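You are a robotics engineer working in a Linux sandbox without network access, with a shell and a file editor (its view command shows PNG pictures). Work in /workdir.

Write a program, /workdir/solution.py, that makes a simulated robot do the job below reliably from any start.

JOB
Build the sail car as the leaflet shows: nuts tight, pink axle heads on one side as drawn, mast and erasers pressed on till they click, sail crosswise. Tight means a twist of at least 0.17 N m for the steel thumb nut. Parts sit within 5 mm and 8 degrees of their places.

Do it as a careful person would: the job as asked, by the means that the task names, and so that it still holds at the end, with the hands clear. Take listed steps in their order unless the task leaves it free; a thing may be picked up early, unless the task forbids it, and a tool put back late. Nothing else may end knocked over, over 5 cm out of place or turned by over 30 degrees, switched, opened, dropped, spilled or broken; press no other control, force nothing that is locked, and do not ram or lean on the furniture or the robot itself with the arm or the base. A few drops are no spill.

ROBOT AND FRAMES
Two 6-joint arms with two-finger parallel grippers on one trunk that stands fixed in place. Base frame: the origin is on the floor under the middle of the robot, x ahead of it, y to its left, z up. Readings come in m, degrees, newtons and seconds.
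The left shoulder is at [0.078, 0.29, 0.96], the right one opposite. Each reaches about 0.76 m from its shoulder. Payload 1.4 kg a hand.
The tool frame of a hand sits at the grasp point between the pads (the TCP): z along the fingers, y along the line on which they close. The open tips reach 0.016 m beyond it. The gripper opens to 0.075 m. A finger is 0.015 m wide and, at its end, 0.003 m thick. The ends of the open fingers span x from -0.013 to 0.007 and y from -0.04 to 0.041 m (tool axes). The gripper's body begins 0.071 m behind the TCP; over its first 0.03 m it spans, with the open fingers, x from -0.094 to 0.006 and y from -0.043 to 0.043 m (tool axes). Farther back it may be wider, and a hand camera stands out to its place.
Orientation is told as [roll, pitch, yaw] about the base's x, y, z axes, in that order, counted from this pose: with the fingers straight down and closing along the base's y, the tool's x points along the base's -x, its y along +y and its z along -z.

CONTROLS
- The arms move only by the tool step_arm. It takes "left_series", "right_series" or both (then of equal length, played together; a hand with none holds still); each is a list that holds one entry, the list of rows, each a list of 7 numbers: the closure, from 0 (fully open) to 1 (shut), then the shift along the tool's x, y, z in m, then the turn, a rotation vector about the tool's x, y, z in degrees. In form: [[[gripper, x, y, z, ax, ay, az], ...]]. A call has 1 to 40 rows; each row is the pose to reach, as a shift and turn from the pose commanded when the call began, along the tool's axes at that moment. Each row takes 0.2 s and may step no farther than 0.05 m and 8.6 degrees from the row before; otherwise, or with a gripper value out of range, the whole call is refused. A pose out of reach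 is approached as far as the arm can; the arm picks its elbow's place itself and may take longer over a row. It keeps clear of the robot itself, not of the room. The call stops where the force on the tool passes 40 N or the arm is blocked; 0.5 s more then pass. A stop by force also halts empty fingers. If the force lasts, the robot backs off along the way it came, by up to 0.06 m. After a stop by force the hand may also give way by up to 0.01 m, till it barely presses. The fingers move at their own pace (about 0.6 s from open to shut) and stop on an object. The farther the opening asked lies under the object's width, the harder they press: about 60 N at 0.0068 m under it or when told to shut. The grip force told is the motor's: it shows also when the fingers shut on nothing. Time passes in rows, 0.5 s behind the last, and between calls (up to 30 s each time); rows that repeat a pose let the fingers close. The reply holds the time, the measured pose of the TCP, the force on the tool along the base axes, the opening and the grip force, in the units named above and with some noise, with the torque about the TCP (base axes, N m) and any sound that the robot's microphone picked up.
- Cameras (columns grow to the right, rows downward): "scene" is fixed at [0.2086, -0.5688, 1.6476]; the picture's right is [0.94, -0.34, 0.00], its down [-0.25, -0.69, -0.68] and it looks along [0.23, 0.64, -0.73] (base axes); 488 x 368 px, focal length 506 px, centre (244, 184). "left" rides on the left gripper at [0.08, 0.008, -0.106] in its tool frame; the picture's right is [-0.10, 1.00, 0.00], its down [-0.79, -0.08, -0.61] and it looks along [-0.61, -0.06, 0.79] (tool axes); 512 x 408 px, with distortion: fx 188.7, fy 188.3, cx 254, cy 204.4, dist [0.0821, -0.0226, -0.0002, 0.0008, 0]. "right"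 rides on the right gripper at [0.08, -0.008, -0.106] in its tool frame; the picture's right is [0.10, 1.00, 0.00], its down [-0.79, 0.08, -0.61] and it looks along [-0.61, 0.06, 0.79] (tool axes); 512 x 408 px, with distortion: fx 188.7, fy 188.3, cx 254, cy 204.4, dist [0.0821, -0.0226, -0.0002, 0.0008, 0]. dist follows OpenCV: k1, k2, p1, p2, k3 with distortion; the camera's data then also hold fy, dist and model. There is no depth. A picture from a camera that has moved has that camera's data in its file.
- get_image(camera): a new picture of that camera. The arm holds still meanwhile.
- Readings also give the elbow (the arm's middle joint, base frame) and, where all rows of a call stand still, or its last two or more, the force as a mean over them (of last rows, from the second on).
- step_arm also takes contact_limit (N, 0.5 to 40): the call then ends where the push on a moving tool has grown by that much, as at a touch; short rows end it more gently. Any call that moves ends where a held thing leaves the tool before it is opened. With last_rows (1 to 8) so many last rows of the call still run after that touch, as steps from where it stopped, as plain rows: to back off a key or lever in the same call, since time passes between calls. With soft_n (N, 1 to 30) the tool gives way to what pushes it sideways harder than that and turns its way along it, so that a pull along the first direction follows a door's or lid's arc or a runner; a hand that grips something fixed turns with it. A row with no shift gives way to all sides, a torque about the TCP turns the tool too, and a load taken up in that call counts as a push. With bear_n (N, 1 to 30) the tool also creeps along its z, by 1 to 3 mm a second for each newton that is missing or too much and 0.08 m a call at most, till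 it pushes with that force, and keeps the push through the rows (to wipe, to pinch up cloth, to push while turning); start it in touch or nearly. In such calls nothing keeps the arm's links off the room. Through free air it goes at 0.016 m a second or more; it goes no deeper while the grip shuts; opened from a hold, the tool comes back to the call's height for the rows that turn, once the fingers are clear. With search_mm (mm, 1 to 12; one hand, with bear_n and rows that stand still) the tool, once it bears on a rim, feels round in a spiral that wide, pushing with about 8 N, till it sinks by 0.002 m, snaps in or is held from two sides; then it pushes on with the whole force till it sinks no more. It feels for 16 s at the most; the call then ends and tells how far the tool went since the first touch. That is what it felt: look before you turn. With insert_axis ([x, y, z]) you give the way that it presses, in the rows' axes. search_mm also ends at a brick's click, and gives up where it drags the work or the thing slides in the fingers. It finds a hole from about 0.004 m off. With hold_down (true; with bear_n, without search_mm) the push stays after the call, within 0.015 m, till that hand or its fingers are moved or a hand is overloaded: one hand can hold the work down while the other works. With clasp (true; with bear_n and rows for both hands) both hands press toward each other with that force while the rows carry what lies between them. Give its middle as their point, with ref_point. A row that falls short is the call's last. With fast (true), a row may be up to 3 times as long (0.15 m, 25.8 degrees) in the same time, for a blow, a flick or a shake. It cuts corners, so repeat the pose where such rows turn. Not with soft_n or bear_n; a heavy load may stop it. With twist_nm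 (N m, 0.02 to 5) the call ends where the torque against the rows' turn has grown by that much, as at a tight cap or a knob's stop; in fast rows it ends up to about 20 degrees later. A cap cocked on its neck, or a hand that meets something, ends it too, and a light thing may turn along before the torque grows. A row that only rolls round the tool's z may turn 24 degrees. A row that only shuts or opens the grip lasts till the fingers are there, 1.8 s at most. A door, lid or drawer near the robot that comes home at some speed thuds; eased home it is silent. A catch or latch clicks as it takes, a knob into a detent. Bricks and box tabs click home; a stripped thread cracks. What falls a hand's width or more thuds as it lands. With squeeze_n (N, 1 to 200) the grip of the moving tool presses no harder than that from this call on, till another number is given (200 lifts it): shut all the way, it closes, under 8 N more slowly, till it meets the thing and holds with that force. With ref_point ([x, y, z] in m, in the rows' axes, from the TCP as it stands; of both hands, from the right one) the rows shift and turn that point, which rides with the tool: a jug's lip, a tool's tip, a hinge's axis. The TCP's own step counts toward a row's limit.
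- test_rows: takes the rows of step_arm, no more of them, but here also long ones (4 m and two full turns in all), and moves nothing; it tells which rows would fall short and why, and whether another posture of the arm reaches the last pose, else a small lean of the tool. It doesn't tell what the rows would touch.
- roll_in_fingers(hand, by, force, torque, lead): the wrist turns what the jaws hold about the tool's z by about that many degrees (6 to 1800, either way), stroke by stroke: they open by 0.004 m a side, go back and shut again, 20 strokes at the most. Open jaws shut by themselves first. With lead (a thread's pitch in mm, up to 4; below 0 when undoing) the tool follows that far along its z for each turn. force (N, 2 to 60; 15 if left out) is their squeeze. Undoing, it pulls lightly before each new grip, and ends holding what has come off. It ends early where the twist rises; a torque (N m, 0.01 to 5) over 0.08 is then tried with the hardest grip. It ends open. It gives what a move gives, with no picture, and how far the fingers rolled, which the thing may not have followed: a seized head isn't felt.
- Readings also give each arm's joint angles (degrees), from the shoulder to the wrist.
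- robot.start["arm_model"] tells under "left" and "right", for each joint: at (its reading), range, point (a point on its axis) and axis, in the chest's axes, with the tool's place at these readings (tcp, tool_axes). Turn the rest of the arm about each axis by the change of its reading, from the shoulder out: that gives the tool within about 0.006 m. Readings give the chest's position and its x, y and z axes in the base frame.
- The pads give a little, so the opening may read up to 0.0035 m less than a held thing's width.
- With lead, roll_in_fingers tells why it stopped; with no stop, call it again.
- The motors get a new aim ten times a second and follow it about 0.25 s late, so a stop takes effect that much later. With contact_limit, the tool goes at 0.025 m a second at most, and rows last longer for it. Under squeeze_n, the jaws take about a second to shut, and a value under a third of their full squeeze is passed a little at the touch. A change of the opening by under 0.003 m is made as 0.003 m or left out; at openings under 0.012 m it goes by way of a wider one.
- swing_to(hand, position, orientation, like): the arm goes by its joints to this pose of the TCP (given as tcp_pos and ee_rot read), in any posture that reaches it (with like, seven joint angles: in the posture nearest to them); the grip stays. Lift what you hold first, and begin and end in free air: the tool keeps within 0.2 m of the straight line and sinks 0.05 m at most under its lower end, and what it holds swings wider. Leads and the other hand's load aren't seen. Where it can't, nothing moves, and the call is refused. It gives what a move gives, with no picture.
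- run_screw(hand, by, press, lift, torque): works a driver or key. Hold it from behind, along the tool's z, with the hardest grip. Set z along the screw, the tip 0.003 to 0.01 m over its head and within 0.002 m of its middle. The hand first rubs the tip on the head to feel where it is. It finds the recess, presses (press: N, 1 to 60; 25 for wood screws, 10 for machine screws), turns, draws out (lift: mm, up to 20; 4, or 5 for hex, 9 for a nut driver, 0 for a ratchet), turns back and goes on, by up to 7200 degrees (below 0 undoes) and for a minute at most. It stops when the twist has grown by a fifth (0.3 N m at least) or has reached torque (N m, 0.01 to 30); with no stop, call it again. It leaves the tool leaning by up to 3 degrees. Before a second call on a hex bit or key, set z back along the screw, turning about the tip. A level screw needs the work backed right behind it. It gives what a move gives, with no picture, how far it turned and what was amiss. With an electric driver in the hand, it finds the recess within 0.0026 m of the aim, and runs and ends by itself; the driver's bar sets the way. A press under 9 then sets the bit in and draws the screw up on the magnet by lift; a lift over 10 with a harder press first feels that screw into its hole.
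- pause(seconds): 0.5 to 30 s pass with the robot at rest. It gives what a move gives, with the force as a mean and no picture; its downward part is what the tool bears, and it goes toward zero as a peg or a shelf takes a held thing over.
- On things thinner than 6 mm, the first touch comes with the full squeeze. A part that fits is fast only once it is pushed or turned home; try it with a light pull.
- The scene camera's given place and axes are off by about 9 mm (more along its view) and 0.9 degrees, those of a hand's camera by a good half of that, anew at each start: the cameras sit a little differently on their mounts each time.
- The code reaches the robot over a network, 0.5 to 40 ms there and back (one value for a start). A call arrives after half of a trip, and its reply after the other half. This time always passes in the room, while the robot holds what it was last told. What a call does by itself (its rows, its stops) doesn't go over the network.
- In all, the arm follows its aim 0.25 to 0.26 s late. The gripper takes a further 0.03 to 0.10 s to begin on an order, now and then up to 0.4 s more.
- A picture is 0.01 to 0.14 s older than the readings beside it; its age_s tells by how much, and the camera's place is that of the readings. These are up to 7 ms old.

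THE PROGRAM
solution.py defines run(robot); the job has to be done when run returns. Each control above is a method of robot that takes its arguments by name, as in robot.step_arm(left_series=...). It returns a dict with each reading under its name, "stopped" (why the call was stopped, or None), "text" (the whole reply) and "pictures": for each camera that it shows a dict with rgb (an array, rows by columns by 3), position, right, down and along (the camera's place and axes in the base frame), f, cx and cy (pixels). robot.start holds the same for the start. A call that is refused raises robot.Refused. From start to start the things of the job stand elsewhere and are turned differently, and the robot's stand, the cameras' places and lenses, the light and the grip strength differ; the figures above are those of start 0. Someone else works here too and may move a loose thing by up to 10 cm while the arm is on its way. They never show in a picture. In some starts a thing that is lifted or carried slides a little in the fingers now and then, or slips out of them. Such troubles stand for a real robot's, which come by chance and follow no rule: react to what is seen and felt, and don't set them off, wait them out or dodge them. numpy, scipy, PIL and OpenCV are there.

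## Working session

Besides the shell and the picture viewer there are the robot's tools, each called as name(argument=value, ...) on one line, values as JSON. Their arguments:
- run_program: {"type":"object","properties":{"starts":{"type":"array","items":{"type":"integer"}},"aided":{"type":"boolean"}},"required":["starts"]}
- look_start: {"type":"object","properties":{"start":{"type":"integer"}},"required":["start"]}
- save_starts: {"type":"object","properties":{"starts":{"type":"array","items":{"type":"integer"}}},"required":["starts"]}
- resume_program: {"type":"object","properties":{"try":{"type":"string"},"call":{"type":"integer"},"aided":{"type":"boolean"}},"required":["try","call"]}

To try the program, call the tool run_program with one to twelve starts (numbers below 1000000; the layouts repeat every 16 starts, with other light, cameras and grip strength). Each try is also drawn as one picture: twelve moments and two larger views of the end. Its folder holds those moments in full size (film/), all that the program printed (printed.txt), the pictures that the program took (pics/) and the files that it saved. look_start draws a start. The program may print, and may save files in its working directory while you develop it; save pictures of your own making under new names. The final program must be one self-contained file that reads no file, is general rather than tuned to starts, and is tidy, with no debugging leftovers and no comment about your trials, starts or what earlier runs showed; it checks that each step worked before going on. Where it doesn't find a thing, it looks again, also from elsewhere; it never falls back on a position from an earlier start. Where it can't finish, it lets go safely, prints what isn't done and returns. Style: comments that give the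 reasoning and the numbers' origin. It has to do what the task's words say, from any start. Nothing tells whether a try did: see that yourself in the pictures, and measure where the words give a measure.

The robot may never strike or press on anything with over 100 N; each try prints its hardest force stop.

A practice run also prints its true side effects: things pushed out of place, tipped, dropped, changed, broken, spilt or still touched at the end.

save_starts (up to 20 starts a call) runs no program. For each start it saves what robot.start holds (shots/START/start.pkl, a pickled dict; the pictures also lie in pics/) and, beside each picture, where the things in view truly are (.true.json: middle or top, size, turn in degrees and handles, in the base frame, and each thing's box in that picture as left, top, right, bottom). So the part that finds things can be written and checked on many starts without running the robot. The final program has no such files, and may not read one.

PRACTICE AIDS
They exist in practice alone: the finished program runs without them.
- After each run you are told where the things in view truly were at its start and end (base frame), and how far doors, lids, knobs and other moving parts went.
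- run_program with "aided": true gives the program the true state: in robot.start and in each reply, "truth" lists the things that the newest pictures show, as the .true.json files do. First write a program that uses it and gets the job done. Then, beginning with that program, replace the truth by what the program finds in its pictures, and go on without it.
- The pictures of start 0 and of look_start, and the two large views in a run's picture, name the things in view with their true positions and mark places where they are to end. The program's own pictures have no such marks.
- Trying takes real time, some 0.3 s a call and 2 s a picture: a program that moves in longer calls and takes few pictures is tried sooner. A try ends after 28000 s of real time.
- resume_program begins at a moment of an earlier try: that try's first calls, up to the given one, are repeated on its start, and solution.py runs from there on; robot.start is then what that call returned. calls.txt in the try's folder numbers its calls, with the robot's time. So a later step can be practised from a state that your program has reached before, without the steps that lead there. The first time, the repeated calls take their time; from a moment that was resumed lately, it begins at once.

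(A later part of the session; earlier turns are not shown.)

```bash
cd /workdir; cat src/e_arm.py src/f_move.py
```

```text
# ---------------------------------------------------------------------------------------------
# An arm: where its hand truly is, and how it has to be told to get somewhere.
# ---------------------------------------------------------------------------------------------

STIFFNESS = np.array([80.0, 80, 80, 10, 10, 10])        # N m a radian that a joint trails its aim
FRICTION = np.array([0.17, 0.3, 0.17, 0.27, 0.27, 0.24])    # degrees that a moving joint trails for friction
PARKED = np.array([0.0, 0, 100, 75, 90, 0])             # folded up in front of its shoulder, clear of the kit


class Trouble(Exception):
    """Something has gone otherwise than planned."""


class NoWay(Trouble):
    """No clear way was found; nothing has moved."""


class Flaws:
    """
    The readings miss the hand by some mm and degrees. Nearly all of that comes from the joints' zeros, their
    sag under the arm's weight, the board's place and the camera's mount. These 24 numbers are fitted to the
    places that the camera has found for the hand. What is left over is passed on to postures near by.
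    """
    PRIOR = np.r_[[2.5] * 6, 0.01, 0.2, 0.3, 0.8, 0.8, 0.5, 20, 20, 4, 0.3, 0.3, 2, 0.5, 0.5, 0.5, 0.2, 0.2, 0.2] ** 2
    NEAR, ANEW = spread(0.7, 0.7, 0.7, 0.12, 0.12, 0.12), spread(0.25, 0.25, 0.25, 0.05, 0.05, 0.05)

    def __init__(self, side, chest):
        self.side, self.chest, self.x, self.fixes = side, chest, np.zeros(24), []
        self.postures, self.weights = np.zeros((0, 6)), np.zeros((0, 6))
        self.slopes, self.inverse = np.zeros((0, 24)), np.zeros((0, 0))

    @property
    def base(self):
        """The chest's pose in the board's frame."""
        return nudge(self.x[12:18]) @ self.chest

    def weight(self, q):
        """The torques, in N m, of about a kilogram each at the elbow, the wrist and the gripper."""
        points, axes, T = chain(q, self.side)
        levers = np.array([points[2], points[3], apply(T, (-40, 0, -130))])[:, None] - points
        return -0.00981 * (np.cross(axes, levers)[..., 2] * (np.arange(6) < [[2], [3], [6]])).sum(0)

    def bent(self, q):
        return q + self.x[:6] + self.x[6:12] * self.weight(q)

    def likeness(self, q):
        return np.exp(-0.5 * (((q - self.postures) / [15, 15, 20, 25, 25, 40]) ** 2).sum(1))

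    def tip(self, q):
        return nudge(self.x[18:] + self.NEAR @ (self.likeness(q) @ self.weights))

    def pose(self, q):
        """The tool's true pose at these readings."""
        return self.base @ chain(self.bent(q), self.side)[2] @ self.tip(q)

    def joints(self, T):
        """The readings at which the tool truly has this pose."""
        q = solve_joints(inv(self.base) @ T, self.side)[0]
        for _ in range(2):
            q = q + solve_joints(inv(self.base) @ T @ inv(self.tip(q)), self.side)[0] - self.bent(q)
        return q

    def many_joints(self, T):
        """The same, roughly, for many poses; and the reach that is left to the arm as it is told."""
        q, spare = solve_joints(inv(self.base) @ T, self.side)
        typical = np.array([0.0, 40, 80, 40, 90, 0])
        q = q + typical - self.bent(typical)
        told = (UPPER + FORE) * (1 - np.cos(np.radians(np.maximum(q[..., 2] - BEND, 0)) / 2))
        return q, np.minimum(spare, told)

    def slope(self, q):
        """The tool's pose without the part passed on, and how it goes with each of the 24 numbers."""
        bent = self.bent(q)
        flange = chain(bent, self.side)[2]
        T = self.base @ flange @ nudge(self.x[18:])
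        J = block_diag(flange[:3, :3].T, flange[:3, :3].T) @ jacobian(bent, self.side)
        board = block_diag(T[:3, :3].T, T[:3, :3].T)
        board[:3, 3:] = T[:3, :3].T @ np.radians(np.cross(np.eye(3), T[:3, 3])).T
        return T, np.c_[J, J * self.weight(q), board, np.eye(6)]

    def learn(self, q, T, doubt):
        self.fixes = self.fixes[-44:] + [(q, T, doubt)]
        self.postures = np.array([fix[0] for fix in self.fixes])
        rest = np.kron([self.likeness(q) for q in self.postures], self.NEAR)
        rest += block_diag(*[fix[2] + self.ANEW for fix in self.fixes])
        for _ in range(3 if len(self.fixes) < 4 else 1):
            poses, slopes = zip(*[self.slope(q) for q in self.postures])
            self.slopes = np.vstack(slopes)
            misses = np.concatenate([offset(T, fix[1]) for T, fix in zip(poses, self.fixes)])
            self.inverse = np.linalg.inv(self.slopes * self.PRIOR @ self.slopes.T + rest)
            weights = self.inverse @ (misses + self.slopes @ self.x)
            self.x, self.weights = self.PRIOR * (weights @ self.slopes), weights.reshape(-1, 6)

    def doubt(self, q):
        """The covariance of pose(q), in the tool's frame."""
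        slope = self.slope(q)[1]
        shared = slope * self.PRIOR @ self.slopes.T + np.kron(self.likeness(q), self.NEAR)
        return slope * self.PRIOR @ slope.T + self.NEAR + self.ANEW - shared @ self.inverse @ shared.T


class Arm:
    """
    q: the joints as read. aim: as last told. T: the tool's true pose. load, hold, width: the part in the hand,
    its pose in the tool and its width between the pads. engaged: it sits on or in its mate, and can be let go.
    """

    def __init__(self, name, start):
        self.name, self.side = name, 1 if name == 'left' else -1
        self.chest = pose(1000 * np.asarray(start['chest position']), np.array(start['chest axes']).T)
        self.flaws = Flaws(self.side, self.chest)
        self.palm, self.fingers = make_palm(self.side), [make_finger(-1), make_finger(1)]
        self.links = [make_link(FORE, 34), make_link(WRIST - 10, 36), make_link(0, 38)]
        self.hand = [self.palm] + self.fingers
        self.load, self.hold, self.width, self.engaged = None, None, 0, False
        self.take(start)
        self.aim, self.droop, self.opening = self.q, np.zeros(6), FULL_GAP
        self.mount = inv(self.read) @ View(start['pictures'][name]).T

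    def take(self, reply):
        R = Rotation.from_euler('xyz', reply[self.name + '_ee_rot'], degrees=True).as_matrix() @ DOWN
        self.read = pose(1000 * np.asarray(reply[self.name + '_tcp_pos']), R)
        self.q = solve_joints(inv(self.chest) @ self.read, self.side)[0]
        self.gap = 1000 * reply[self.name + '_finger_gap']
        self.refresh()

    def refresh(self):
        self.T = self.flaws.pose(self.q)
        self.show()

    def show(self, q=None, T=None, gap=None):
        """Puts the arm's model, with its load, in a posture (by default the present one) and returns its things."""
        if q is None:
            q, T = self.q, self.T
        points, _, flange = chain(self.flaws.bent(q), self.side)
        base = self.flaws.base
        points, T = apply(base, points), base @ flange if T is None else T
        self.palm.T = T
        for finger, outward in zip(self.fingers, (-1, 1)):
            finger.T = T @ pose(outward * (self.gap if gap is None else gap) / 2 * Y)
        for link, a, b in zip(self.links, points[2:], points[3:]):
            link.T = along(a, b - a)
        if self.load:
            self.load.T = T @ self.hold
        return self.things

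    @property
    def things(self):
        return self.hand + self.links + ([self.load] if self.load else [])

    def rows(self, aims):
        """step_arm's rows for a series of joint aims."""
        origin, closure = chain(self.aim, self.side)[2], float(np.clip(1 - self.opening / FULL_GAP, 0, 1))
        steps = [offset(origin, chain(q, self.side)[2]) for q in aims]
        return [[closure, *map(float, step[:3] / 1000), *map(float, step[3:])] for step in steps]

    def paced(self, corners, pace=45.0, degrees=8.0):
        """Joint aims, a row apart, through the corners; a row goes `pace` mm or so many degrees at the most."""
        corners = np.array(corners)
        fine = np.vstack([corners[:1]] + [np.linspace(a, b, 2 + int(np.abs(b - a).max() / 3))[1:]
                                          for a, b in zip(corners, corners[1:])])
        poses = [chain(q, self.side)[2] for q in fine]
        steps = np.array([offset(A, B) for A, B in zip(poses, poses[1:])])
        lengths = np.maximum(np.linalg.norm(steps[:, :3], axis=1) / pace, np.linalg.norm(steps[:, 3:], axis=1) / degrees)
        way = np.r_[0, np.cumsum(lengths + 1e-9)]
        # A soft arm swings, so the speed builds up and dies down over two rows.
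        for n in itertools.count(1):
            speed = np.minimum(1, np.minimum(np.arange(1, n + 1), np.arange(n, 0, -1)) / 2.5)
            if speed.sum() >= way[-1]:
                at = np.cumsum(speed) / speed.sum() * way[-1]
                return list(np.array([np.interp(at, way, column) for column in fine.T]).T)

    def strain(self, q, force, at):
        """By how many degrees the joints' aims must lead, for a point `at` of the tool to push with this force."""
        J = jacobian(self.flaws.bent(q), self.side, at)[:3]
        return np.degrees(np.degrees(J.T @ (self.flaws.base[:3, :3].T @ force)) / 1000 / STIFFNESS)

    def unease(self, T):
        """For many tool poses: how awkward each is (infinite out of reach), and the joints."""
        q, spare = self.flaws.many_joints(T)
        margin = np.minimum(q - LOWEST, HIGHEST - q).min(-1)
        cost = (np.maximum(45 - spare, 0) / 20) ** 2 + (np.maximum(20 - margin, 0) / 10) ** 2
        cost += ((q[..., 4] - 90) / 70) ** 2 + (q[..., 5] / 150) ** 2
        # A nearly straight arm sticks: it needs 10 mm to spare, which bends the elbow by 22 degrees.
        return np.where((spare > 10) & (margin > 4), cost, np.inf), q

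    def calibrate(self, views):
        """Finds the camera's place on the hand from the outline of the open fingers."""
        points, runs = [], []
        for finger, corners in OUTLINE:
            corners = (np.array(corners) + finger * FULL_GAP / 2 * Y) * [1, self.side, 1]
            for a, b in zip(corners, corners[1:]):
                for share in np.linspace(0.08, 0.92, 4 + int(np.linalg.norm(b - a) / 2)):
                    points.append(a + share * (b - a))
                    runs.append(unit(b - a))
        points, runs = apply(inv(self.mount), points), np.array(runs) @ self.mount[:3, :3]
        run = views[0].pixels(points + 0.1 * runs) - views[0].pixels(points)
        dark_to_light = np.tile(weigh(np.full(3, 0.9)), (len(points), 1))
        sets = [Edges(view, points, self.side * unit(run[:, ::-1] * [-1, 1]), dark_to_light, np.ones(len(points)))
                for view in views]
        doubt = spread(3.5, 3.5, 5.5, 0.35, 0.35, 0.35)     # as the task gives it: 5 mm and half a degree
        start = guess(sets, lambda shifts, turns: [v.pixels((points - shifts[:, None]) @ turns) for v in views], doubt)
        x, _, hits = settle(lambda x: [v.pixels(apply(inv(nudge(x)), points)) for v in views], sets,
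                            np.linalg.inv(doubt), (4, 3, 2, 1.5), start)
        if hits.mean() > 0.6:
            self.mount = self.mount @ nudge(x)
        return hits.mean() > 0.6


# ---------------------------------------------------------------------------------------------
# Moving among the things.
# ---------------------------------------------------------------------------------------------

class Moving:
    """The two arms, the things on the table, and the ways to move the one among the other."""

    def __init__(self, robot):
        self.robot, self.clicks, self.random = robot, 0, np.random.default_rng(1)
        self.left, self.right = self.arms = Arm('left', robot.start), Arm('right', robot.start)
        self.board, self.table, self.shelf, self.chassis = make_board(), make_table(), make_shelf(), make_chassis()
        self.deck, self.mast, self.sail = make_deck(), make_mast(), make_sail()
        self.nuts = [make_nut(), make_nut()]
        self.wheels = [make_wheel(x, y) for x, y in WHEEL_STORES]
        self.axles = [make_axle(x) for x in AXLE_STORES]
        self.hubs = [make_eraser('hub eraser', WHITE, along((x, y + 18.2, 8.3), -Y)) for x, y in HUB_STORES]
        self.cap = make_eraser('mast eraser', ORANGE, None)
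        self.parts = [self.deck, *self.nuts, *self.wheels, *self.axles, *self.hubs, self.mast, self.sail, self.cap]

    def other(self, arm):
        return self.right if arm is self.left else self.left

    def holder(self, part):
        return next((arm for arm in self.arms if arm.load is part), None)

    def standing(self, but=()):
        """The things whose places are known and that no hand holds."""
        loads = [arm.load for arm in self.arms]
        things = [self.board, self.table, self.shelf, self.chassis] + [p for p in self.parts if p.known]
        self.shelf.T = self.right.flaws.base
        return [thing for thing in things if thing not in loads and thing not in but]

    def everything(self):
        return self.standing() + self.left.things + self.right.things

    def call(self, control, **arguments):
        try:
            reply = getattr(self.robot, control)(**arguments)
        except self.robot.Refused as reason:
            raise NoWay(str(reason))
        for arm in self.arms:
            arm.take(reply)
        self.clicks += any(line.startswith('heard') and ('snap' in line or 'click' in line) for line in reply['text'].splitlines())
        return reply

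    def anchor(self, arm):
        """Rows count from the pose last told, which no reading gives; swing_to tells the arm a known one."""
        aim = arm.q
        rot = Rotation.from_matrix(arm.read[:3, :3] @ DOWN).as_euler('xyz', degrees=True)
        try:
            self.call('swing_to', hand=arm.name, position=list(arm.read[:3, 3] / 1000), orientation=list(rot))
        except NoWay:
            pass
        arm.aim = aim

    def send(self, series, **options):
        """Plays each arm's joint aims, a row each."""
        limit = 3 if options.get('fast') else 1
        for arm, aims in series.items():
            series[arm] = []
            for a, b in zip([arm.aim] + aims, aims):
                step = offset(chain(a, arm.side)[2], chain(b, arm.side)[2])
                n = 1 + int(max(np.linalg.norm(step[:3]) / 48, np.linalg.norm(step[3:]) / 8.3) / limit)
                series[arm] += list(np.linspace(a, b, n + (n > 1) + 1)[1:])
        length = max(map(len, series.values()))
        for first in range(0, length, 40):
            part = {arm: (aims + aims[-1:] * length)[first:min(first + 40, length)] for arm, aims in series.items()}
            reply = self.call('step_arm', **{arm.name + '_series': [arm.rows(aims)] for arm, aims in part.items()}, **options)
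            for arm, aims in part.items():
                arm.aim = aims[-1]
                if reply['stopped']:
                    self.anchor(arm)
            if reply['stopped']:
                raise Trouble(reply['stopped'])

    def grip(self, arm, opening, squeeze=None):
        arm.opening = opening
        self.send({arm: [arm.aim]}, **({'squeeze_n': float(squeeze)} if squeeze else {}))

    def follow(self, arm, corners, pace, free=True, push=None):
        """Takes the joints through these readings. Each aim leads by the joint's friction and droop, and for the load's push."""
        leads = [FRICTION * np.clip((b - a) / 0.2, -1, 1) for a, b in zip([arm.q] + corners, corners)]
        aims = [q + lead + arm.droop for q, lead in zip(corners, leads)]
        if push is not None:
            aims = [aim + arm.strain(q, push, arm.hold[:3, 3]) for aim, q in zip(aims, corners)]
        self.send({arm: arm.paced([arm.aim] + aims, pace, min(8, pace / 3))})
        if free:
            arm.droop = arm.droop + 0.3 * np.clip(corners[-1] - arm.q, -1, 1)

    def glide(self, arm, T, pace=14.0, free=True, push=None):
        """Moves the tool in a straight line. free: nothing is going to be touched."""
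        step = offset(arm.T, T)
        n = 1 + int(np.linalg.norm(step[:3]) / 25 + np.linalg.norm(step[3:]) / 8)
        self.follow(arm, [arm.flaws.joints(between(arm.T, T, (i + 1) / n)) for i in range(n)], pace, free, push)

    def home_in(self, arm, T, at, tolerance, slack=None, tries=5):
        """
        The joints stick and slip, so a move ends a mm or two off. This corrects the aims till the tool's point
        `at` is within the tolerance of where pose T has it; along the direction `slack` it may be 2.5 times that.
        """
        care = np.eye(3) if slack is None else np.eye(3) - 0.6 * np.outer(slack, slack)
        for left in range(tries, -1, -1):
            miss, tilt = care @ (apply(T, at) - apply(arm.T, at)), turn_of(T @ inv(arm.T))
            if np.linalg.norm(miss) < tolerance and np.linalg.norm(tilt) < 1.5 or not left:
                return np.linalg.norm(miss) < tolerance
            R = arm.flaws.base[:3, :3]
            J = block_diag(care @ R, 0.7 * R) @ jacobian(arm.flaws.bent(arm.q), arm.side, at)
            step = np.linalg.solve(J.T @ J + 0.5 * np.eye(6), J.T @ np.r_[miss, 0.7 * tilt])
            bound = 2.5 * FRICTION + np.abs(step)
            self.send({arm: [arm.q + arm.droop + np.clip(arm.aim + 0.9 * step - arm.q - arm.droop, -bound, bound)]})

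    def room(self, arm, q, within, but=(), alone=False):
        """How far the arm with its load would be from everything else at these joint readings."""
        things = self.standing(but) + ([] if alone else self.other(arm).things)
        gap = clearance(arm.show(q, None, max(arm.gap, arm.opening)), things, within)
        arm.show()
        return gap

    def passable(self, arm, a, b, ends, but):
        """Whether the joints' straight way from a to b is clear: by 18 mm, or less near the trip's tight ends."""
        length, share = np.abs(b - a) @ [9, 9, 8, 4.5, 4, 2.2] / 1.6 + 1e-6, 0.0      # about the mm that the hand goes
        while share < 1:
            q = a + share * (b - a)
            p = chain(q, arm.side)[2][:3, 3]
            need = min([18] + [gap + 0.12 * np.linalg.norm(p - end) for end, gap in ends])
            gap = self.room(arm, q, need + 30, but)
            if gap < need:
                return False
            share += max(8, gap - need / 2) / length
        return True

    def route(self, arm, start, goal, but=()):
        """The joint readings on the shortest clear way to the goal, over stops on high or, failing those, at random."""
        ends = [(chain(q, arm.side)[2][:3, 3], 0.6 * self.room(arm, q, 30, but) - 1.5) for q in (start, goal)]
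        # Leaning the upper arm back lifts the hand; bending the elbow with it draws the hand in as well.
        lifts = [np.array([0, -back, bend, -bend / 2, 0, 0]) for back, bend in ((4, 0), (10, 0), (20, 5), (25, 25))]
        fresh = [PARKED] + [q + lift for q in (start, goal, (start + goal) / 2) for lift in lifts]
        fresh += [arm.flaws.joints(shifted(arm.flaws.pose(q), rise * Z)) for q in (start, goal) for rise in (40, 110)]
        stops, tried = [start, goal], {}
        for scatter in (5, 10, 15, 20):
            stops += [q for q in fresh if (q > LOWEST + 2).all() and (q < HIGHEST - 2).all() and self.room(arm, q, 10, but) >= 10]
            lengths = 4 + np.abs(np.array(stops)[:, None] - stops) @ [1, 1, 1, 0.5, 0.5, 0.5]
            while len(tried) < 40 * scatter:
                for (i, j), clear in tried.items():
                    lengths[i, j] = lengths[j, i] = lengths[i, j] if clear else np.inf
                onward, way = dijkstra(lengths, indices=1, return_predecessors=True)[1], [0]
                if onward[0] < 0:
                    break
                while way[-1] != 1:
                    way.append(onward[way[-1]])
                for i, j in sorted(zip(way, way[1:]), key=lambda leg: lengths[leg]):
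                    if (i, j) not in tried:
                        tried[i, j] = self.passable(arm, stops[i], stops[j], ends, but)
                    if not tried[i, j]:
                        break
                else:
                    return [stops[i] for i in way[1:]]
            fresh = [q + scatter * self.random.normal(size=6) * [0.7, 0.7, 1, 2, 2, 2] for q in (start, goal) for _ in range(25)]
        raise NoWay('no free way for the %s hand' % arm.name)

    def travel(self, arm, goal, but=()):
        """Takes the arm round the things to a tool pose or to joint readings."""
        self.follow(arm, self.route(arm, arm.q, arm.flaws.joints(goal) if goal.ndim == 2 else goal, but), 45)

    def park(self, arm):
        if np.abs(arm.q - PARKED).max() > 5 and not arm.load:
            self.travel(arm, PARKED)
```

```bash
cd /workdir; cat src/g_see.py
```

```text
# ---------------------------------------------------------------------------------------------
# Finding the board, the hands and the parts.
# ---------------------------------------------------------------------------------------------

SEEN = 0.42     # a thing counts as seen where this share of its edges is found; chance gives up to 0.35


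def hues(rgb):
    tones = tone(rgb)
    return (tones - tones.mean(-1, keepdims=True)).astype(np.float32)


class Seeing(Moving):

    def shoot(self, arm):
        view = View(self.robot.get_image(camera=arm.name)['pictures'][arm.name])
        view.T = arm.T @ arm.mount
        return view

    def find_board(self, views):
        """Lays the pictures flat on the board's level and slides the kit's plan over them. Returns its pose."""
        cell = 5.0
        floor = np.dstack(np.broadcast_arrays(np.arange(100, 900, cell)[:, None], np.arange(-700, 800, cell), BOARD_HEIGHT))
        flat = np.zeros(floor.shape, np.float32)
        for view in views:
            px = view.project(floor)
            colours = hues(view.sample(px, view.rgb).clip(0, 255)) - np.median(hues(view.rgb[::4, ::4]), axis=(0, 1))
            flat += np.clip(colours, -0.3, 0.3) * view.inside(px)[..., None]
        xs, ys = np.arange(-250, 251, cell), np.arange(-450, 451, cell)
        eye, points = 5000 * Z, np.dstack(np.broadcast_arrays(xs[:, None], ys, 0.0)).reshape(-1, 3)
        plan = hues(render(self.standing([self.shelf]), eye, unit(points - eye))[1]).reshape(len(xs), len(ys), 3)
        near = ((np.abs(xs) < 185)[:, None] & (np.abs(ys) < 390))
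        plan = (plan - plan[near].mean(0)) * near[..., None]
        best = (-np.inf,)
        for yaw in range(-30, 31, 3):
            turned_plan = cv2.warpAffine(plan, cv2.getRotationMatrix2D((len(ys) // 2, len(xs) // 2), yaw, 1), plan.shape[1::-1])
            _, score, _, (j, i) = cv2.minMaxLoc(cv2.matchTemplate(flat, turned_plan, cv2.TM_CCORR))
            best = max(best, (score, i, j, yaw))
        _, i, j, yaw = best
        return pose(floor[i + len(xs) // 2, j + len(ys) // 2], spin(2, yaw))

    def survey(self):
        """Finds the board, each camera's mount and the first true place of each hand."""
        starts = {name: View(picture) for name, picture in self.robot.start['pictures'].items()}
        evidence = list(starts.values())
        for arm in self.arms:
            self.anchor(arm)
        for arm in self.arms:
            views, calibrated = [starts[arm.name]], False
            for x, y, distance in ((-90, 70, 290), (-20, 130, 340), (-60, 0, 380), (0, 200, 300)):
                if not self.left.flaws.fixes:
                    board = self.find_board(evidence)
                    for each in self.arms:
                        each.flaws.chest = inv(board) @ each.chest
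                        each.refresh()
                self.watch(arm, [(x, arm.side * y, 0)], distance, room=60)
                view = self.shoot(arm)
                views.append(view)
                evidence.append(copy.copy(view))
                evidence[-1].T = arm.read @ arm.mount
                calibrated = calibrated or arm.calibrate(views)
                view.T = arm.T @ arm.mount
                if calibrated and self.study({arm: view})[arm]:
                    self.hunt_all(view)
                    break
            else:
                raise Trouble('the %s hand finds no kit board' % arm.name)

    def study(self, views, doubts=None, again=None):
        """
        Fits the hands' views and the things in `doubts` (thing: covariance), and the hands learn where they are.
        Tells for each arm and thing how much of it was seen; 0 if too little, and then it stays as it was.
        again: an earlier result for the same views, which a thing now has to beat.
        """
        loose, riders, doubts = {}, {}, doubts or {}
        for arm, view in views.items():
            loose[view] = arm.T, 2 * arm.flaws.doubt(arm.q)
            riders.update({thing: view for thing in arm.hand + [arm.load] * bool(arm.load)})
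        holders = {arm.load: arm for arm in self.arms}
        for thing, doubt in doubts.items():
            loose[thing] = holders[thing].T @ pose(10 * Z) if thing in holders else pose(thing.centre), doubt
        things = self.standing(doubts) + [t for t in doubts if t not in holders] + self.left.things + self.right.things
        marks = [self.board, self.chassis] + [p for p in self.parts if p.stored and p not in doubts]
        fit = Fit(list(views.values()), things, marks + list(doubts), loose, riders)
        seen = {thing: fit.share([thing]) for thing in doubts}
        seen.update({arm: fit.share(marks, view) for arm, view in views.items()})
        seen = {key: share * (share > max(SEEN, again[key] + 0.04 if again else 0)) for key, share in seen.items()}
        self.note(fit, views, marks, doubts)
        for thing in doubts:
            if not seen[thing]:
                thing.T = fit.homes[thing]
            elif thing in holders:
                holders[thing].hold = inv(holders[thing].palm.T) @ thing.T
        for part in marks[2:]:
            if fit.weights([part]).sum() > 40 and fit.share([part]) < 0.2 < fit.share(marks) - 0.3:
                part.lose()
        for arm, view in views.items():
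            if seen[arm]:
                arm.flaws.learn(arm.q, view.T @ inv(arm.mount), fit.doubt(view))
        for arm in self.arms:
            arm.refresh()
        self.views = views
        return seen

    def note(self, *arguments):
        pass

    def look(self, arms, doubts=None):
        return self.study({arm: self.shoot(arm) for arm in arms}, doubts)

    def scan(self, arm, part, likely, possible, mates=None):
        """Looks at a part, first within the `likely` covariance, and then for a better fit within the `possible` one."""
        view = self.shoot(arm)
        first = self.study({arm: view}, {part: likely, **(mates or {})})
        if first[part] > 0.93:
            return first[part]
        view.T = arm.T @ arm.mount
        return self.study({arm: view}, {part: possible}, first)[part] or first[part]

    def watch(self, arm, points, distance, across=None, room=22):
        """
        Takes a hand to where its camera sees the points from about that distance: from high up, or, given
        directions `across`, as squarely across them as it can.
        """
        points = np.array(points, float)
        # The fingers fill the lower half of the picture, so the points are put into the upper one.
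        sights = unit([(x, y, 1) for x in (-0.45, 0, 0.45) for y in (-0.65, -0.35)])
        turns = np.array([spin(2, yaw) @ spin(0, roll) @ spin(1, -pitch) @ DOWN for yaw in range(-150, 151, 15)
                          for pitch in range(-10, 71, 10) for roll in (-20, 0, 20)])
        poses = np.tile(np.eye(4), (len(turns), len(sights), 1, 1))
        lines = np.einsum('tij,sj->tsi', turns @ arm.mount[:3, :3], sights)
        poses[..., :3, :3] = turns[:, None]
        poses[..., :3, 3] = points.mean(0) - distance * lines - (turns @ arm.mount[:3, 3])[:, None]
        cost, q = arm.unease(poses)
        cost += np.abs(q - arm.q) @ [1, 1, 1, 0.5, 0.5, 0.5] / 100 + 2 * np.abs(sights[:, 0])
        cost += 3 * (1 + lines[..., 2]) if across is None else sum(8 * (lines @ unit(d)) ** 2 for d in across)
        cost += 30 * np.maximum(lines[..., 2] + 0.4, 0)       # looking down, it has the board in view as well
        cost[poses[..., 2, 3] < room + TIP] = np.inf
        for i in np.argsort(cost, axis=None)[:400]:
            i = np.unravel_index(i, cost.shape)
            eye = (poses[i] @ arm.mount)[:3, 3]
            if cost[i] == np.inf:
                break
            if self.room(arm, q[i], room) < room:
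                continue
            far = render(self.standing() + self.other(arm).things + arm.show(q[i], poses[i]), eye, unit(points - eye))[0]
            arm.show()
            if (far > np.linalg.norm(points - eye, axis=1) - 14).all():
                try:
                    return self.travel(arm, poses[i])
                except NoWay:
                    pass
        raise NoWay('no place from which the %s hand sees it' % arm.name)

    def strays(self, view):
        """The view without the edges that the model accounts for, and the rays to those left on the bare ground."""
        things, eye = self.everything(), view.T[:3, 3]
        known = np.zeros(view.size[::-1], np.uint8)
        known[tuple(np.rint(view.project(edges_of(view, things, things, 1.5).points)).astype(int).T[::-1])] = 1
        unknown = 1 - cv2.dilate(known, cv2.getStructuringElement(cv2.MORPH_ELLIPSE, (5, 5))).reshape(-1, 1)
        rest = copy.copy(view)
        rest.known_slopes = {blur: view.slopes(blur) * unknown for blur in (1.2, 2.5)}
        steep = np.linalg.norm(rest.slopes(1.2), axis=1).reshape(known.shape)[::2, ::2] > 0.15
        rays = view.rays(2 * np.argwhere(steep)[:, ::-1])
        far = np.minimum(render(things, eye, rays)[0], 1e4)
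        points = eye + far[:, None] * rays
        return rest, rays[(np.abs(points[:, 2] - ground(points)) < 0.5) & (far < 450)]

    def lies(self, part, view, spot):
        """Ways for the part to lie near a spot, each as (how well the picture agrees, pose, whether it is level)."""
        ways = [(spin(2, yaw) @ rest[:3, :3], None, 0) for rest in part.rests
                for yaw in ([0] if part.round and abs(rest[2, 2]) > 0.99 else range(0, 360, 15 if part.reach > 20 else 30))]
        # It may also hang from the board's edge down onto the table.
        for outward, edge in ((X, 150), (-X, 150), (Y, 350), (-Y, 350)):
            if abs(spot @ outward - edge) < 2 * part.reach:
                ways += [(turn(np.degrees(np.arcsin(-TABLE_TOP / span / part.reach)) * np.cross(Z, outward)) @ R, outward, edge)
                         for R, _, tilted in ways if not tilted and max(abs(R[2, 2]), abs(R[:, 2] @ outward)) > 0.8
                         for span in ((1.3, 0.96, 0.76) if abs(R[2, 2]) > 0.8 else (1.5,))]
        steps, found = np.linspace(-1, 1, 21) * (10 + 0.5 * part.reach), []
        for R, outward, edge in ways:
            spots = spot + np.array([(x, y, 0) for x in steps for y in steps])
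            wire = (part.wire - part.middle) @ R.T
            spots[:, 2] = (TABLE_TOP if edge else ground(spots)) - wire[:, 2].min()
            sunk = (ground(spots[:, None] + wire) - wire[:, 2]).max(1) - spots[:, 2]
            spots = spots[(sunk < 3) & (spots @ outward < edge + 0.75 * part.reach if edge else True)]
            if len(spots):
                part.T = pose(spots[np.linalg.norm(spots - spot, axis=1).argmin()] - R @ part.middle, R)
                edges = edges_of(view, [self.board, self.table, part], [part], 2.5 + part.reach / 20)
                if len(edges) > 12:
                    scores = edges.agreement(view.project(edges.points - part.centre + spots[:, None]),
                                             1.2 if part.reach < 30 else 2.5)
                    found.append((scores.max(), shifted(part.T, spots[scores.argmax()] - part.centre), not edge))
        return found

    def hunt(self, view, part):
        """Looks for a part among the stray edges of a view and at its last place, and tells whether it is found."""
        (rest, rays), eye, last, found = self.strays(view), view.T[:3, 3], part.T, []
        points = (eye + rays * ((part.rests[0][2, 3] - eye[2]) / rays[:, 2:]))[::1 + len(rays) // 1500]
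        near = np.linalg.norm(points[:, None] - points, axis=2) < part.reach
        best = 0.62, last, None       # the best of many tries has to be better than a single one
        for _ in range(8):
            if len(points) and near.sum(1).max() > 8:
                group = near[near.sum(1).argmax()].copy()
                found += sorted(self.lies(part, rest, points[group].mean(0)), key=lambda way: -way[0])[:3]
                near[:, group] = False
        for score, T, level in sorted(found, key=lambda way: -way[0])[:7] + [(np.inf, last, False)]:
            part.T, things = T, self.everything() + [part]
            if T is last or score > 0.2 and clearance([part], self.standing(), 1) > -5:
                doubt = LEVEL + spread(1, 1, 0, 0, 0, 6) if level else TILTED
                fit = Fit([view], things, [part], {part: (pose(part.centre), doubt)}, {})
                edges = edges_of(rest, things, [part])
                fresh = edges.agreement(view.project(edges.points)[None], 1.2)[0] if len(edges) else 0
                merit = 0.7 * fit.share([part]) + 0.5 * fresh - 0.03 * (not level)
                self.note2(part, score, level, fit.share([part]), merit, fresh)
                if merit > best[0]:
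                    best = merit, part.T, 2 * fit.doubt(part) + 0.1 * doubt
        part.T, part.known = best[1], best[2] is not None
        if part.known:
            part.doubt, part.sure = best[2], best[0] > 0.8 and np.linalg.norm(part.centre - eye) < 230
        return part.known

    def hunt_all(self, view):
        """Steel goes last: its edges may have any colour, so another part could pass for it."""
        missed = set()
        for part in sorted(self.parts, key=lambda part: part.name == 'nut'):
            if not part.known and part.name not in missed and not self.hunt(view, part):
                missed.add(part.name)

    def peer(self, point, distance):
        """Looks at a point with the nearer free hand, and for all parts that are missing."""
        for arm in sorted(self.arms, key=lambda arm: np.linalg.norm(apply(arm.flaws.base, ROOT * [1, arm.side, 1]) - point)):
            if not arm.load:
                try:
                    self.park(self.other(arm))
                    self.watch(arm, [point], distance)
                except NoWay:
                    continue
                if self.look([arm])[arm]:
                    return self.hunt_all(self.views[arm])

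    def seek(self, part):
        """Looks from one place after the other, beginning near the part's last one, and then from close by."""
        spots = [np.array([x, y, 0.0]) for x in (-140, 0, 130) for y in (-270, -90, 90, 270)]
        for spot in [None] + 2 * sorted(spots, key=lambda spot: np.linalg.norm(spot - part.centre)):
            if spot is not None:
                self.peer(spot, 250 + self.random.uniform(-40, 40))
            if part.known and not part.sure:
                part.lose()
                self.peer(part.centre, 160)
                part.sure = part.known and np.linalg.norm(part.centre - min(
                    (view.T[:3, 3] for view in self.views.values()), key=lambda eye: np.linalg.norm(eye - part.centre))) < 230
            if part.known and part.sure:
                return
        raise Trouble('the %s is nowhere to be seen' % part.name)

    def note2(self, *arguments):
        pass
```

```bash
cd /workdir; cat src/h_handle.py
```

```text
# ---------------------------------------------------------------------------------------------
# Choosing grasps, picking parts up, and bringing them to their places.
# ---------------------------------------------------------------------------------------------

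PLAY = 4.0          # the least gap between an opened finger and the part, in mm
# The corners of the fingertips; then those of the fingers' heels, the body, the motor and the camera.
TIP_CORNERS = np.array([(x, y, TIP) for x in (7.2, -5.2) for y in (-1, 1)])
BULK = np.array([(x, y, -64) for x in (-96, 7) for y in (-47, 47)] + [(-55, 0, -44), (-80, 0, -150), (-44, 36, -150),
                (-44, -36, -150), (-80, 0, -240), (-5, 0, -240), (66, 25, -95), (66, -25, -95), (95, 25, -115),
                (95, -25, -115), (112, 0, -142)])


def backed_off(T, length):
    """Tool poses drawn back from a grasp: halfway between upward and back along the fingers, between the pads."""
    up = unit(Z - T[..., :3, 1] * T[..., 2:3, 1])
    T = T.copy()
    T[..., :3, 3] += length * unit(up - T[..., :3, 2])
    return T


def crowding(fingers, bulk):
    """The cost of these gaps: the fingertips are placed to about 1 mm, the rest of the hand to about 5."""
    cost = (np.maximum(3.5 - fingers, 0) / 1.5) ** 2 + (np.maximum(20 - bulk, 0) / 7) ** 2
    return np.where((fingers > 0.8) & (bulk > 7), cost, np.inf)


class Stay:
    """All the ways for an arm to hold a part through some poses; at the last it presses along `way` and opens."""

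    def __init__(self, arm, part, poses, way=None, extra=0.0):
        self.arm, self.part, self.task = arm, part, (poses, way, extra)
        self.places = np.array(poses)[:, None] @ part.likes
        tools = self.places[:, :, None] @ part.grasps
        self.tools = np.concatenate([tools, backed_off(tools[-1:], 35)])
        unease, self.q = arm.unease(self.tools)
        tips = np.einsum('...ij,...pj->...pi', tools[-1, ..., :3, :3], TIP_CORNERS * np.c_[
            np.ones(len(part.widths)), part.widths / 2 + PLAY + 2.4, np.ones(len(part.widths))][:, None])
        tips, bulk = tips + tools[-1, ..., None, :3, 3], BULK @ tools[-1, ..., :3, :3].swapaxes(-1, -2) + tools[-1, ..., None, :3, 3]
        self.ease = unease.max(0) + extra
        if way is not None:
            # The wrist is the softest: the part is best pressed along a line that passes near it.
            wrists = tools[-1, ..., :3, :] @ [-ASIDE, 0, -HAND, 1]
            self.ease += (np.linalg.norm(np.cross(wrists - poses[-1][:3, 3], way), axis=-1) / 60) ** 2
        self.cost = self.ease + crowding(*[(p[..., 2] - ground(p)).min(-1) for p in (tips, bulk)])
        self.checked = np.zeros(self.cost.shape, bool)

    def check(self, like, g, things):
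        """Replaces the cost of one way, which so far knows of the ground alone, by its true one."""
        if not self.checked[like, g]:
            arm, fingers, bulk = self.arm, 3.5, 20
            for T, q in list(zip(self.tools[:, like, g], self.q[:, like, g]))[::-1]:
                if crowding(fingers, bulk) < np.inf:
                    arm.show(q, T, self.part.widths[g] + 2 * PLAY)
                    fingers = clearance(arm.fingers, things, fingers)
                    bulk = clearance([arm.palm] + arm.links, things, bulk)
            cost = max(self.cost[like, g], self.ease[like, g] + crowding(fingers, bulk))
            # Poses close to a crowded one are likely to be crowded too, and are put back in the queue.
            close = np.abs(self.tools[-1, ..., :3, :] - self.tools[-1, like, g, :3]) @ [1, 1, 1, 0.02]
            self.cost[(close.sum(-1) < 1.0) & ~self.checked] += 0.25 * min(cost - self.cost[like, g], 2)
            self.cost[like, g], self.checked[like, g] = cost, True


def outlook(stays):
    """The least that each grasp can cost the left and the right arm in any of the stays; half its own cost included."""
    never = [np.full(len(stays[0].part.costs), np.inf)]
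    return np.array([np.min(never + [stay.cost.min(0) + stay.part.costs / 2 for stay in stays if stay.arm.side == side], 0)
                     for side in (1, -1)])


def in_lanes(points):
    """Whether points lie where the fingers work on the wheels, the axles and the hub erasers."""
    x, y = np.abs(points[..., 0]), points[..., 1]
    return (np.abs(x - AXLE_X) < 32) & (y > -150) & (y < 250)


class Plan:
    """An arm, a grasp, and the part's poses (of those that look the same) where it is taken and put."""

    def __init__(self, source, goal, s, d, g, cost):
        self.arm, self.part, self.cost = source.arm, source.part, cost
        self.like, self.places = self.part.likes[s], goal.places[:, d]
        self.grasp, self.width = self.part.grasps[g], self.part.widths[g]


class Handling(Seeing):

    def suits(self, arm, part, g):
        """Whether the part keeps clear of the hand that holds it, but for the pads."""
        if (arm.side, g) not in part.roomy:
            arm.show(PARKED, part.T @ part.grasps[g], part.widths[g] + 1.5)
            part.roomy[arm.side, g] = clearance([part], arm.fingers, 1) > 0 and clearance([part], [arm.palm], 6) >= 6
        return part.roomy[arm.side, g]

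    def stays(self, part, poses, way=None, extra=0.0):
        return [Stay(arm, part, poses, way, extra) for arm in self.arms]

    def lying(self, part, T):
        return self.stays(part, [shifted(T, part.way_out * Z), T])

    def match(self, sources, goals, patience=120):
        """The best plan from one of the sources to one of the goals, or None. Without sources, each goal is its own."""
        part, best, count = goals[0].part, None, 0
        pairs = [(a, b) for b in goals for a in sources or [b] if a.arm is b.arm]
        own = [part.costs.astype(float) for _ in pairs]
        while count < patience:
            totals = np.array([a.cost.min(0) + b.cost.min(0) + c for (a, b), c in zip(pairs, own)])
            n, g = np.unravel_index(totals.argmin(), totals.shape)
            if totals[n, g] + 0.3 + count / 50 >= (best.cost if best else np.inf):
                break
            (a, b), arm = pairs[n], pairs[n][0].arm
            if not self.suits(arm, part, g):
                own[n][g] = np.inf
                continue
            s, d, other = a.cost[:, g].argmin(), b.cost[:, g].argmin(), self.other(arm)
            things = self.standing([part]) + (other.show() if other.load else other.show(PARKED))
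            b.check(d, g, things)
            if b.cost[d, g] < np.inf:
                a.check(s, g, things)
            cost, count = a.cost[s, g] + b.cost[d, g] + own[n][g], count + 1
            if cost < (best.cost if best else np.inf):
                best = Plan(a, b, s, d, g, cost)
        for arm in self.arms:
            arm.show()
        return best

    def as_held(self, arm, tasks):
        """The best plan for one of the stays' tasks with the load as it lies in the hand, or None."""
        held = copy.copy(arm.load)
        held.grasps, held.widths, held.costs = inv(arm.hold)[None], np.array([arm.width]), np.zeros(1)
        held.roomy = {(arm.side, 0): True}
        return tasks and self.match(None, [Stay(arm, held, *task) for task in tasks])

    def free_places(self, part):
        """Poses in which the part could lie on the board, away from the other things and from the car's lanes."""
        points = np.vstack([apply(thing.T, thing.wire) for thing in self.standing([part, self.shelf])])
        obstacles = cKDTree(points[points[:, 2] > 1, :2])
        grid = np.array([(x, y, 0.0) for x in range(-130, 131, 10) for y in range(-330, 331, 10)])
        if part is self.sail and part.axis[2] > 0.98 and not self.holder(part):
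            yield from ((-2, part.T @ pose(R=spin(2, yaw))) for yaw in range(-75, 76, 15) if yaw)
        for rest in part.rests + part.leans:
            for yaw in [0] if part.round and abs(rest[2, 2]) > 0.99 else range(0, 360, 30):
                T = pose(R=spin(2, yaw)) @ rest
                T = shifted(T, -apply(T, part.middle) * [1, 1, 0])
                outline = (grid[:, None] + apply(T, part.wire[::1 + len(part.wire) // 30]))[..., :2]
                room = obstacles.query(outline, distance_upper_bound=35)[0].min(1)
                cost = (np.maximum(32 - room, 0) / 10) ** 2 + np.linalg.norm(grid - part.centre, axis=1) / 200
                cost += 4 * in_lanes(outline).any(1)
                cost[(room < 10) | (np.abs(outline) > (145, 345)).any((1, 2))] = np.inf
                for _ in range(3):
                    if cost.min() < np.inf:
                        yield cost.min(), shifted(T, grid[cost.argmin()])
                        cost[np.linalg.norm(grid - grid[cost.argmin()], axis=1) < 120] = np.inf

    def detour(self, part, goals, worth=np.inf):
        """A plan that lays the part down where it can be taken better for its goal; None if none costs less than `worth`."""
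        sources, (costs, places) = self.lying(part, part.T), zip(*self.free_places(part))
        rests = np.array([outlook(self.lying(part, T)) for T in places])
        direct = (rests + outlook(goals)).min((1, 2))
        # A place that doesn't lead to the goal may still lead to another one that does.
        onward = np.array([20 + min((costs + direct + (rests + rest).min((1, 2))).min(), 80 + 20 * self.random.random())
                           for rest in rests])
        least = costs + (rests + outlook(sources)).min((1, 2)) + np.minimum(direct, onward)
        best = worth, None
        for i in np.argsort(least)[:25]:
            if least[i] + 1 < best[0]:
                rest = self.lying(part, places[i])
                first = self.match(sources, rest, 40)
                second = first and self.match(rest, goals, 40)
                if first:
                    best = min(best, (costs[i] + first.cost + (second.cost if second else onward[i] + 10), first),
                               key=lambda way: way[0])
        return best[1]

    def opening_at(self, arm, T, width, part):
        """The widest opening, up to 9 mm a side more than the part needs, that doesn't crowd the fingers."""
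        q, gaps = arm.flaws.joints(T), []
        openings = np.minimum(width + 2 * np.array([PLAY, 6.5, 9]), FULL_GAP)
        for opening in openings:
            arm.show(q, T, opening)
            gaps.append(clearance(arm.fingers, self.standing([part]), 4))
        arm.show()
        return float(openings[np.array(gaps) > gaps[0] - 0.5].max())

    def take(self, plan):
        """Goes to the part, looks at it once more from close by, and grips it."""
        arm, part = plan.arm, plan.part
        part.T = part.T @ plan.like
        self.park(self.other(arm))
        arm.opening = self.opening_at(arm, part.T @ plan.grasp, plan.width, part)
        self.travel(arm, backed_off(part.T @ plan.grasp, 35))
        if not self.scan(arm, part, part.doubt, part.doubt + ASTRAY):
            part.lose()
            self.hunt_all(self.views[arm])
            raise Trouble('the %s is no longer where it was' % part.name)
        T = part.T @ plan.grasp
        self.glide(arm, backed_off(T, 14))
        self.home_in(arm, backed_off(T, 14), TIP * Z, 1.5)
        self.glide(arm, backed_off(T, 0.5), 9)
        self.home_in(arm, T, TIP * Z, 1.0, tries=3)
        miss = offset(T, arm.T)
        self.grip(arm, 0, part.squeeze)
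        part.stored = part.fitted = False
        if not -5 < arm.gap - plan.width < 2.5:
            self.let_go(arm, plan.width, part)
            part.sure = False
            raise Trouble('the %s is not between the pads' % part.name)
        part.squash(arm.gap / plan.width)
        # The pads centre the part and square it up; the other errors stay in the hold.
        arm.load, arm.hold, arm.width = part, inv(plan.grasp @ nudge(miss * [1, 0, 1, 0, 1, 0])), plan.width

    def carry(self, plan):
        """Takes the part to the first of the plan's places."""
        self.take(plan)
        self.glide(plan.arm, shifted(plan.arm.T, plan.part.way_out * Z), 12, free=False)
        self.travel(plan.arm, self.tool_for(plan.arm, plan.places[0]))

    def bring(self, part, goals, mates):
        """
        Carries a part to one of the goals, and looks at it and its mates there. Where no good grasp serves, or
        it has slid too far in the fingers, it is first laid down otherwise.
        """
        for _ in range(6):
            arm = self.holder(part)
            if arm:
                plan = self.as_held(arm, [goal.task for goal in goals if goal.arm is arm])
                if not plan:
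                    self.put_down(arm)
                    continue
                self.travel(arm, self.tool_for(arm, plan.places[0]))
            else:
                self.seek(part)
                plan = self.match(self.lying(part, part.T), goals)
                ideal = min((goal.cost.min(0) + part.costs).min() for goal in goals)
                # Each further grasp may fail, so a detour has to gain much.
                detour = (not plan or plan.cost > ideal + 12) and self.detour(part, goals, plan.cost - 8 if plan else np.inf)
                if detour:
                    self.go_round(detour)
                    continue
                if not plan:
                    break
                self.carry(plan)
            self.check_hold(plan.arm, mates)
            slide = offset(plan.grasp, inv(plan.arm.hold))
            if np.linalg.norm(slide[:3]) < 3.5 and np.linalg.norm(slide[3:]) < 6:
                return plan
        raise NoWay('no way to take the %s to its place' % part.name)

    def go_round(self, plan):
        """Lays the part down at the plan's place; one that is only to be turned is turned as it stands."""
        arm, part, place = plan.arm, plan.part, plan.places[-1]
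        if np.linalg.norm(place[:3, 3] - part.p) < 0.1:
            self.take(plan)
            arm.engaged, place = True, pose(part.p, place[:3, :3])
            self.glide(arm, self.tool_for(arm, place), free=False)
            self.leave(arm, place)
        else:
            self.carry(plan)
            self.check_hold(arm)
            self.lay(arm, place)

    def put_down(self, arm):
        """Lays the load down as it is held."""
        part = arm.load
        plan = self.as_held(arm, [([shifted(T, part.way_out * Z), T], None, cost) for cost, T in self.free_places(part)])
        if not plan:
            raise NoWay('no place to put the %s down' % part.name)
        self.travel(arm, self.tool_for(arm, plan.places[0]))
        self.lay(arm, plan.places[-1])

    def lay(self, arm, place):
        self.glide(arm, self.tool_for(arm, shifted(place, 4 * Z)), 9)
        self.glide(arm, self.tool_for(arm, shifted(place, -1.5 * Z)), 5, free=False)
        self.leave(arm, place)

    def leave(self, arm, place):
        """Lets the load go on the board, and looks how it has come to lie."""
        part = arm.load
        self.let_go(arm)
        part.T, part.doubt = place, LEVEL
        if not self.look([arm], {part: TILTED + spread(2, 2, 0, 0, 0, 0)})[part]:
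            part.lose()

    def check_hold(self, arm, mates=None):
        """Looks how the part lies in the hand, and where the things are that it is to meet (thing: covariance)."""
        if arm.gap < arm.width - 6 or not self.scan(arm, arm.load, SNUG, SLIPPED, mates):
            raise Trouble('the %s is not in the hand as it was taken' % arm.load.name)

    def tool_for(self, arm, place):
        return place @ inv(arm.hold)

    def relax(self, arm):
        """Takes the strain out of the soft joints, so that the hand stays where it is when it lets go."""
        if np.abs(arm.q + arm.droop - arm.aim).max() > 0.7:
            self.send({arm: arm.paced([arm.aim, arm.q + arm.droop], 15)})

    def let_go(self, arm, width=None, part=None):
        part, width = part or arm.load, width or arm.width
        self.relax(arm)
        arm.load, arm.engaged = None, False
        part.squash(1)
        self.grip(arm, self.opening_at(arm, arm.T, width, part))
        self.glide(arm, backed_off(arm.T, 35), 12)

    def recover(self, afresh):
        """After a trouble, gets both hands into free air. A load stays in the hand, unless it is to be taken afresh."""
        for arm in self.arms:
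            part = arm.load
            if part and (arm.engaged or arm.gap < arm.width - 6):
                slipped = arm.gap < arm.width - 6
                self.let_go(arm)
                part.doubt = TILTED
                if slipped or not self.scan(arm, part, TILTED, ASTRAY):
                    part.lose()
            elif part:
                self.relax(arm)
                if not self.scan(arm, part, SNUG, SLIPPED) or afresh:
                    self.put_down(arm)
            elif self.room(arm, arm.q, 6, alone=True) < 6:
                self.relax(arm)
                if arm.opening < arm.gap:
                    self.grip(arm, min(arm.gap + 2 * PLAY, FULL_GAP))
                self.glide(arm, backed_off(arm.T, 35), 12)
```

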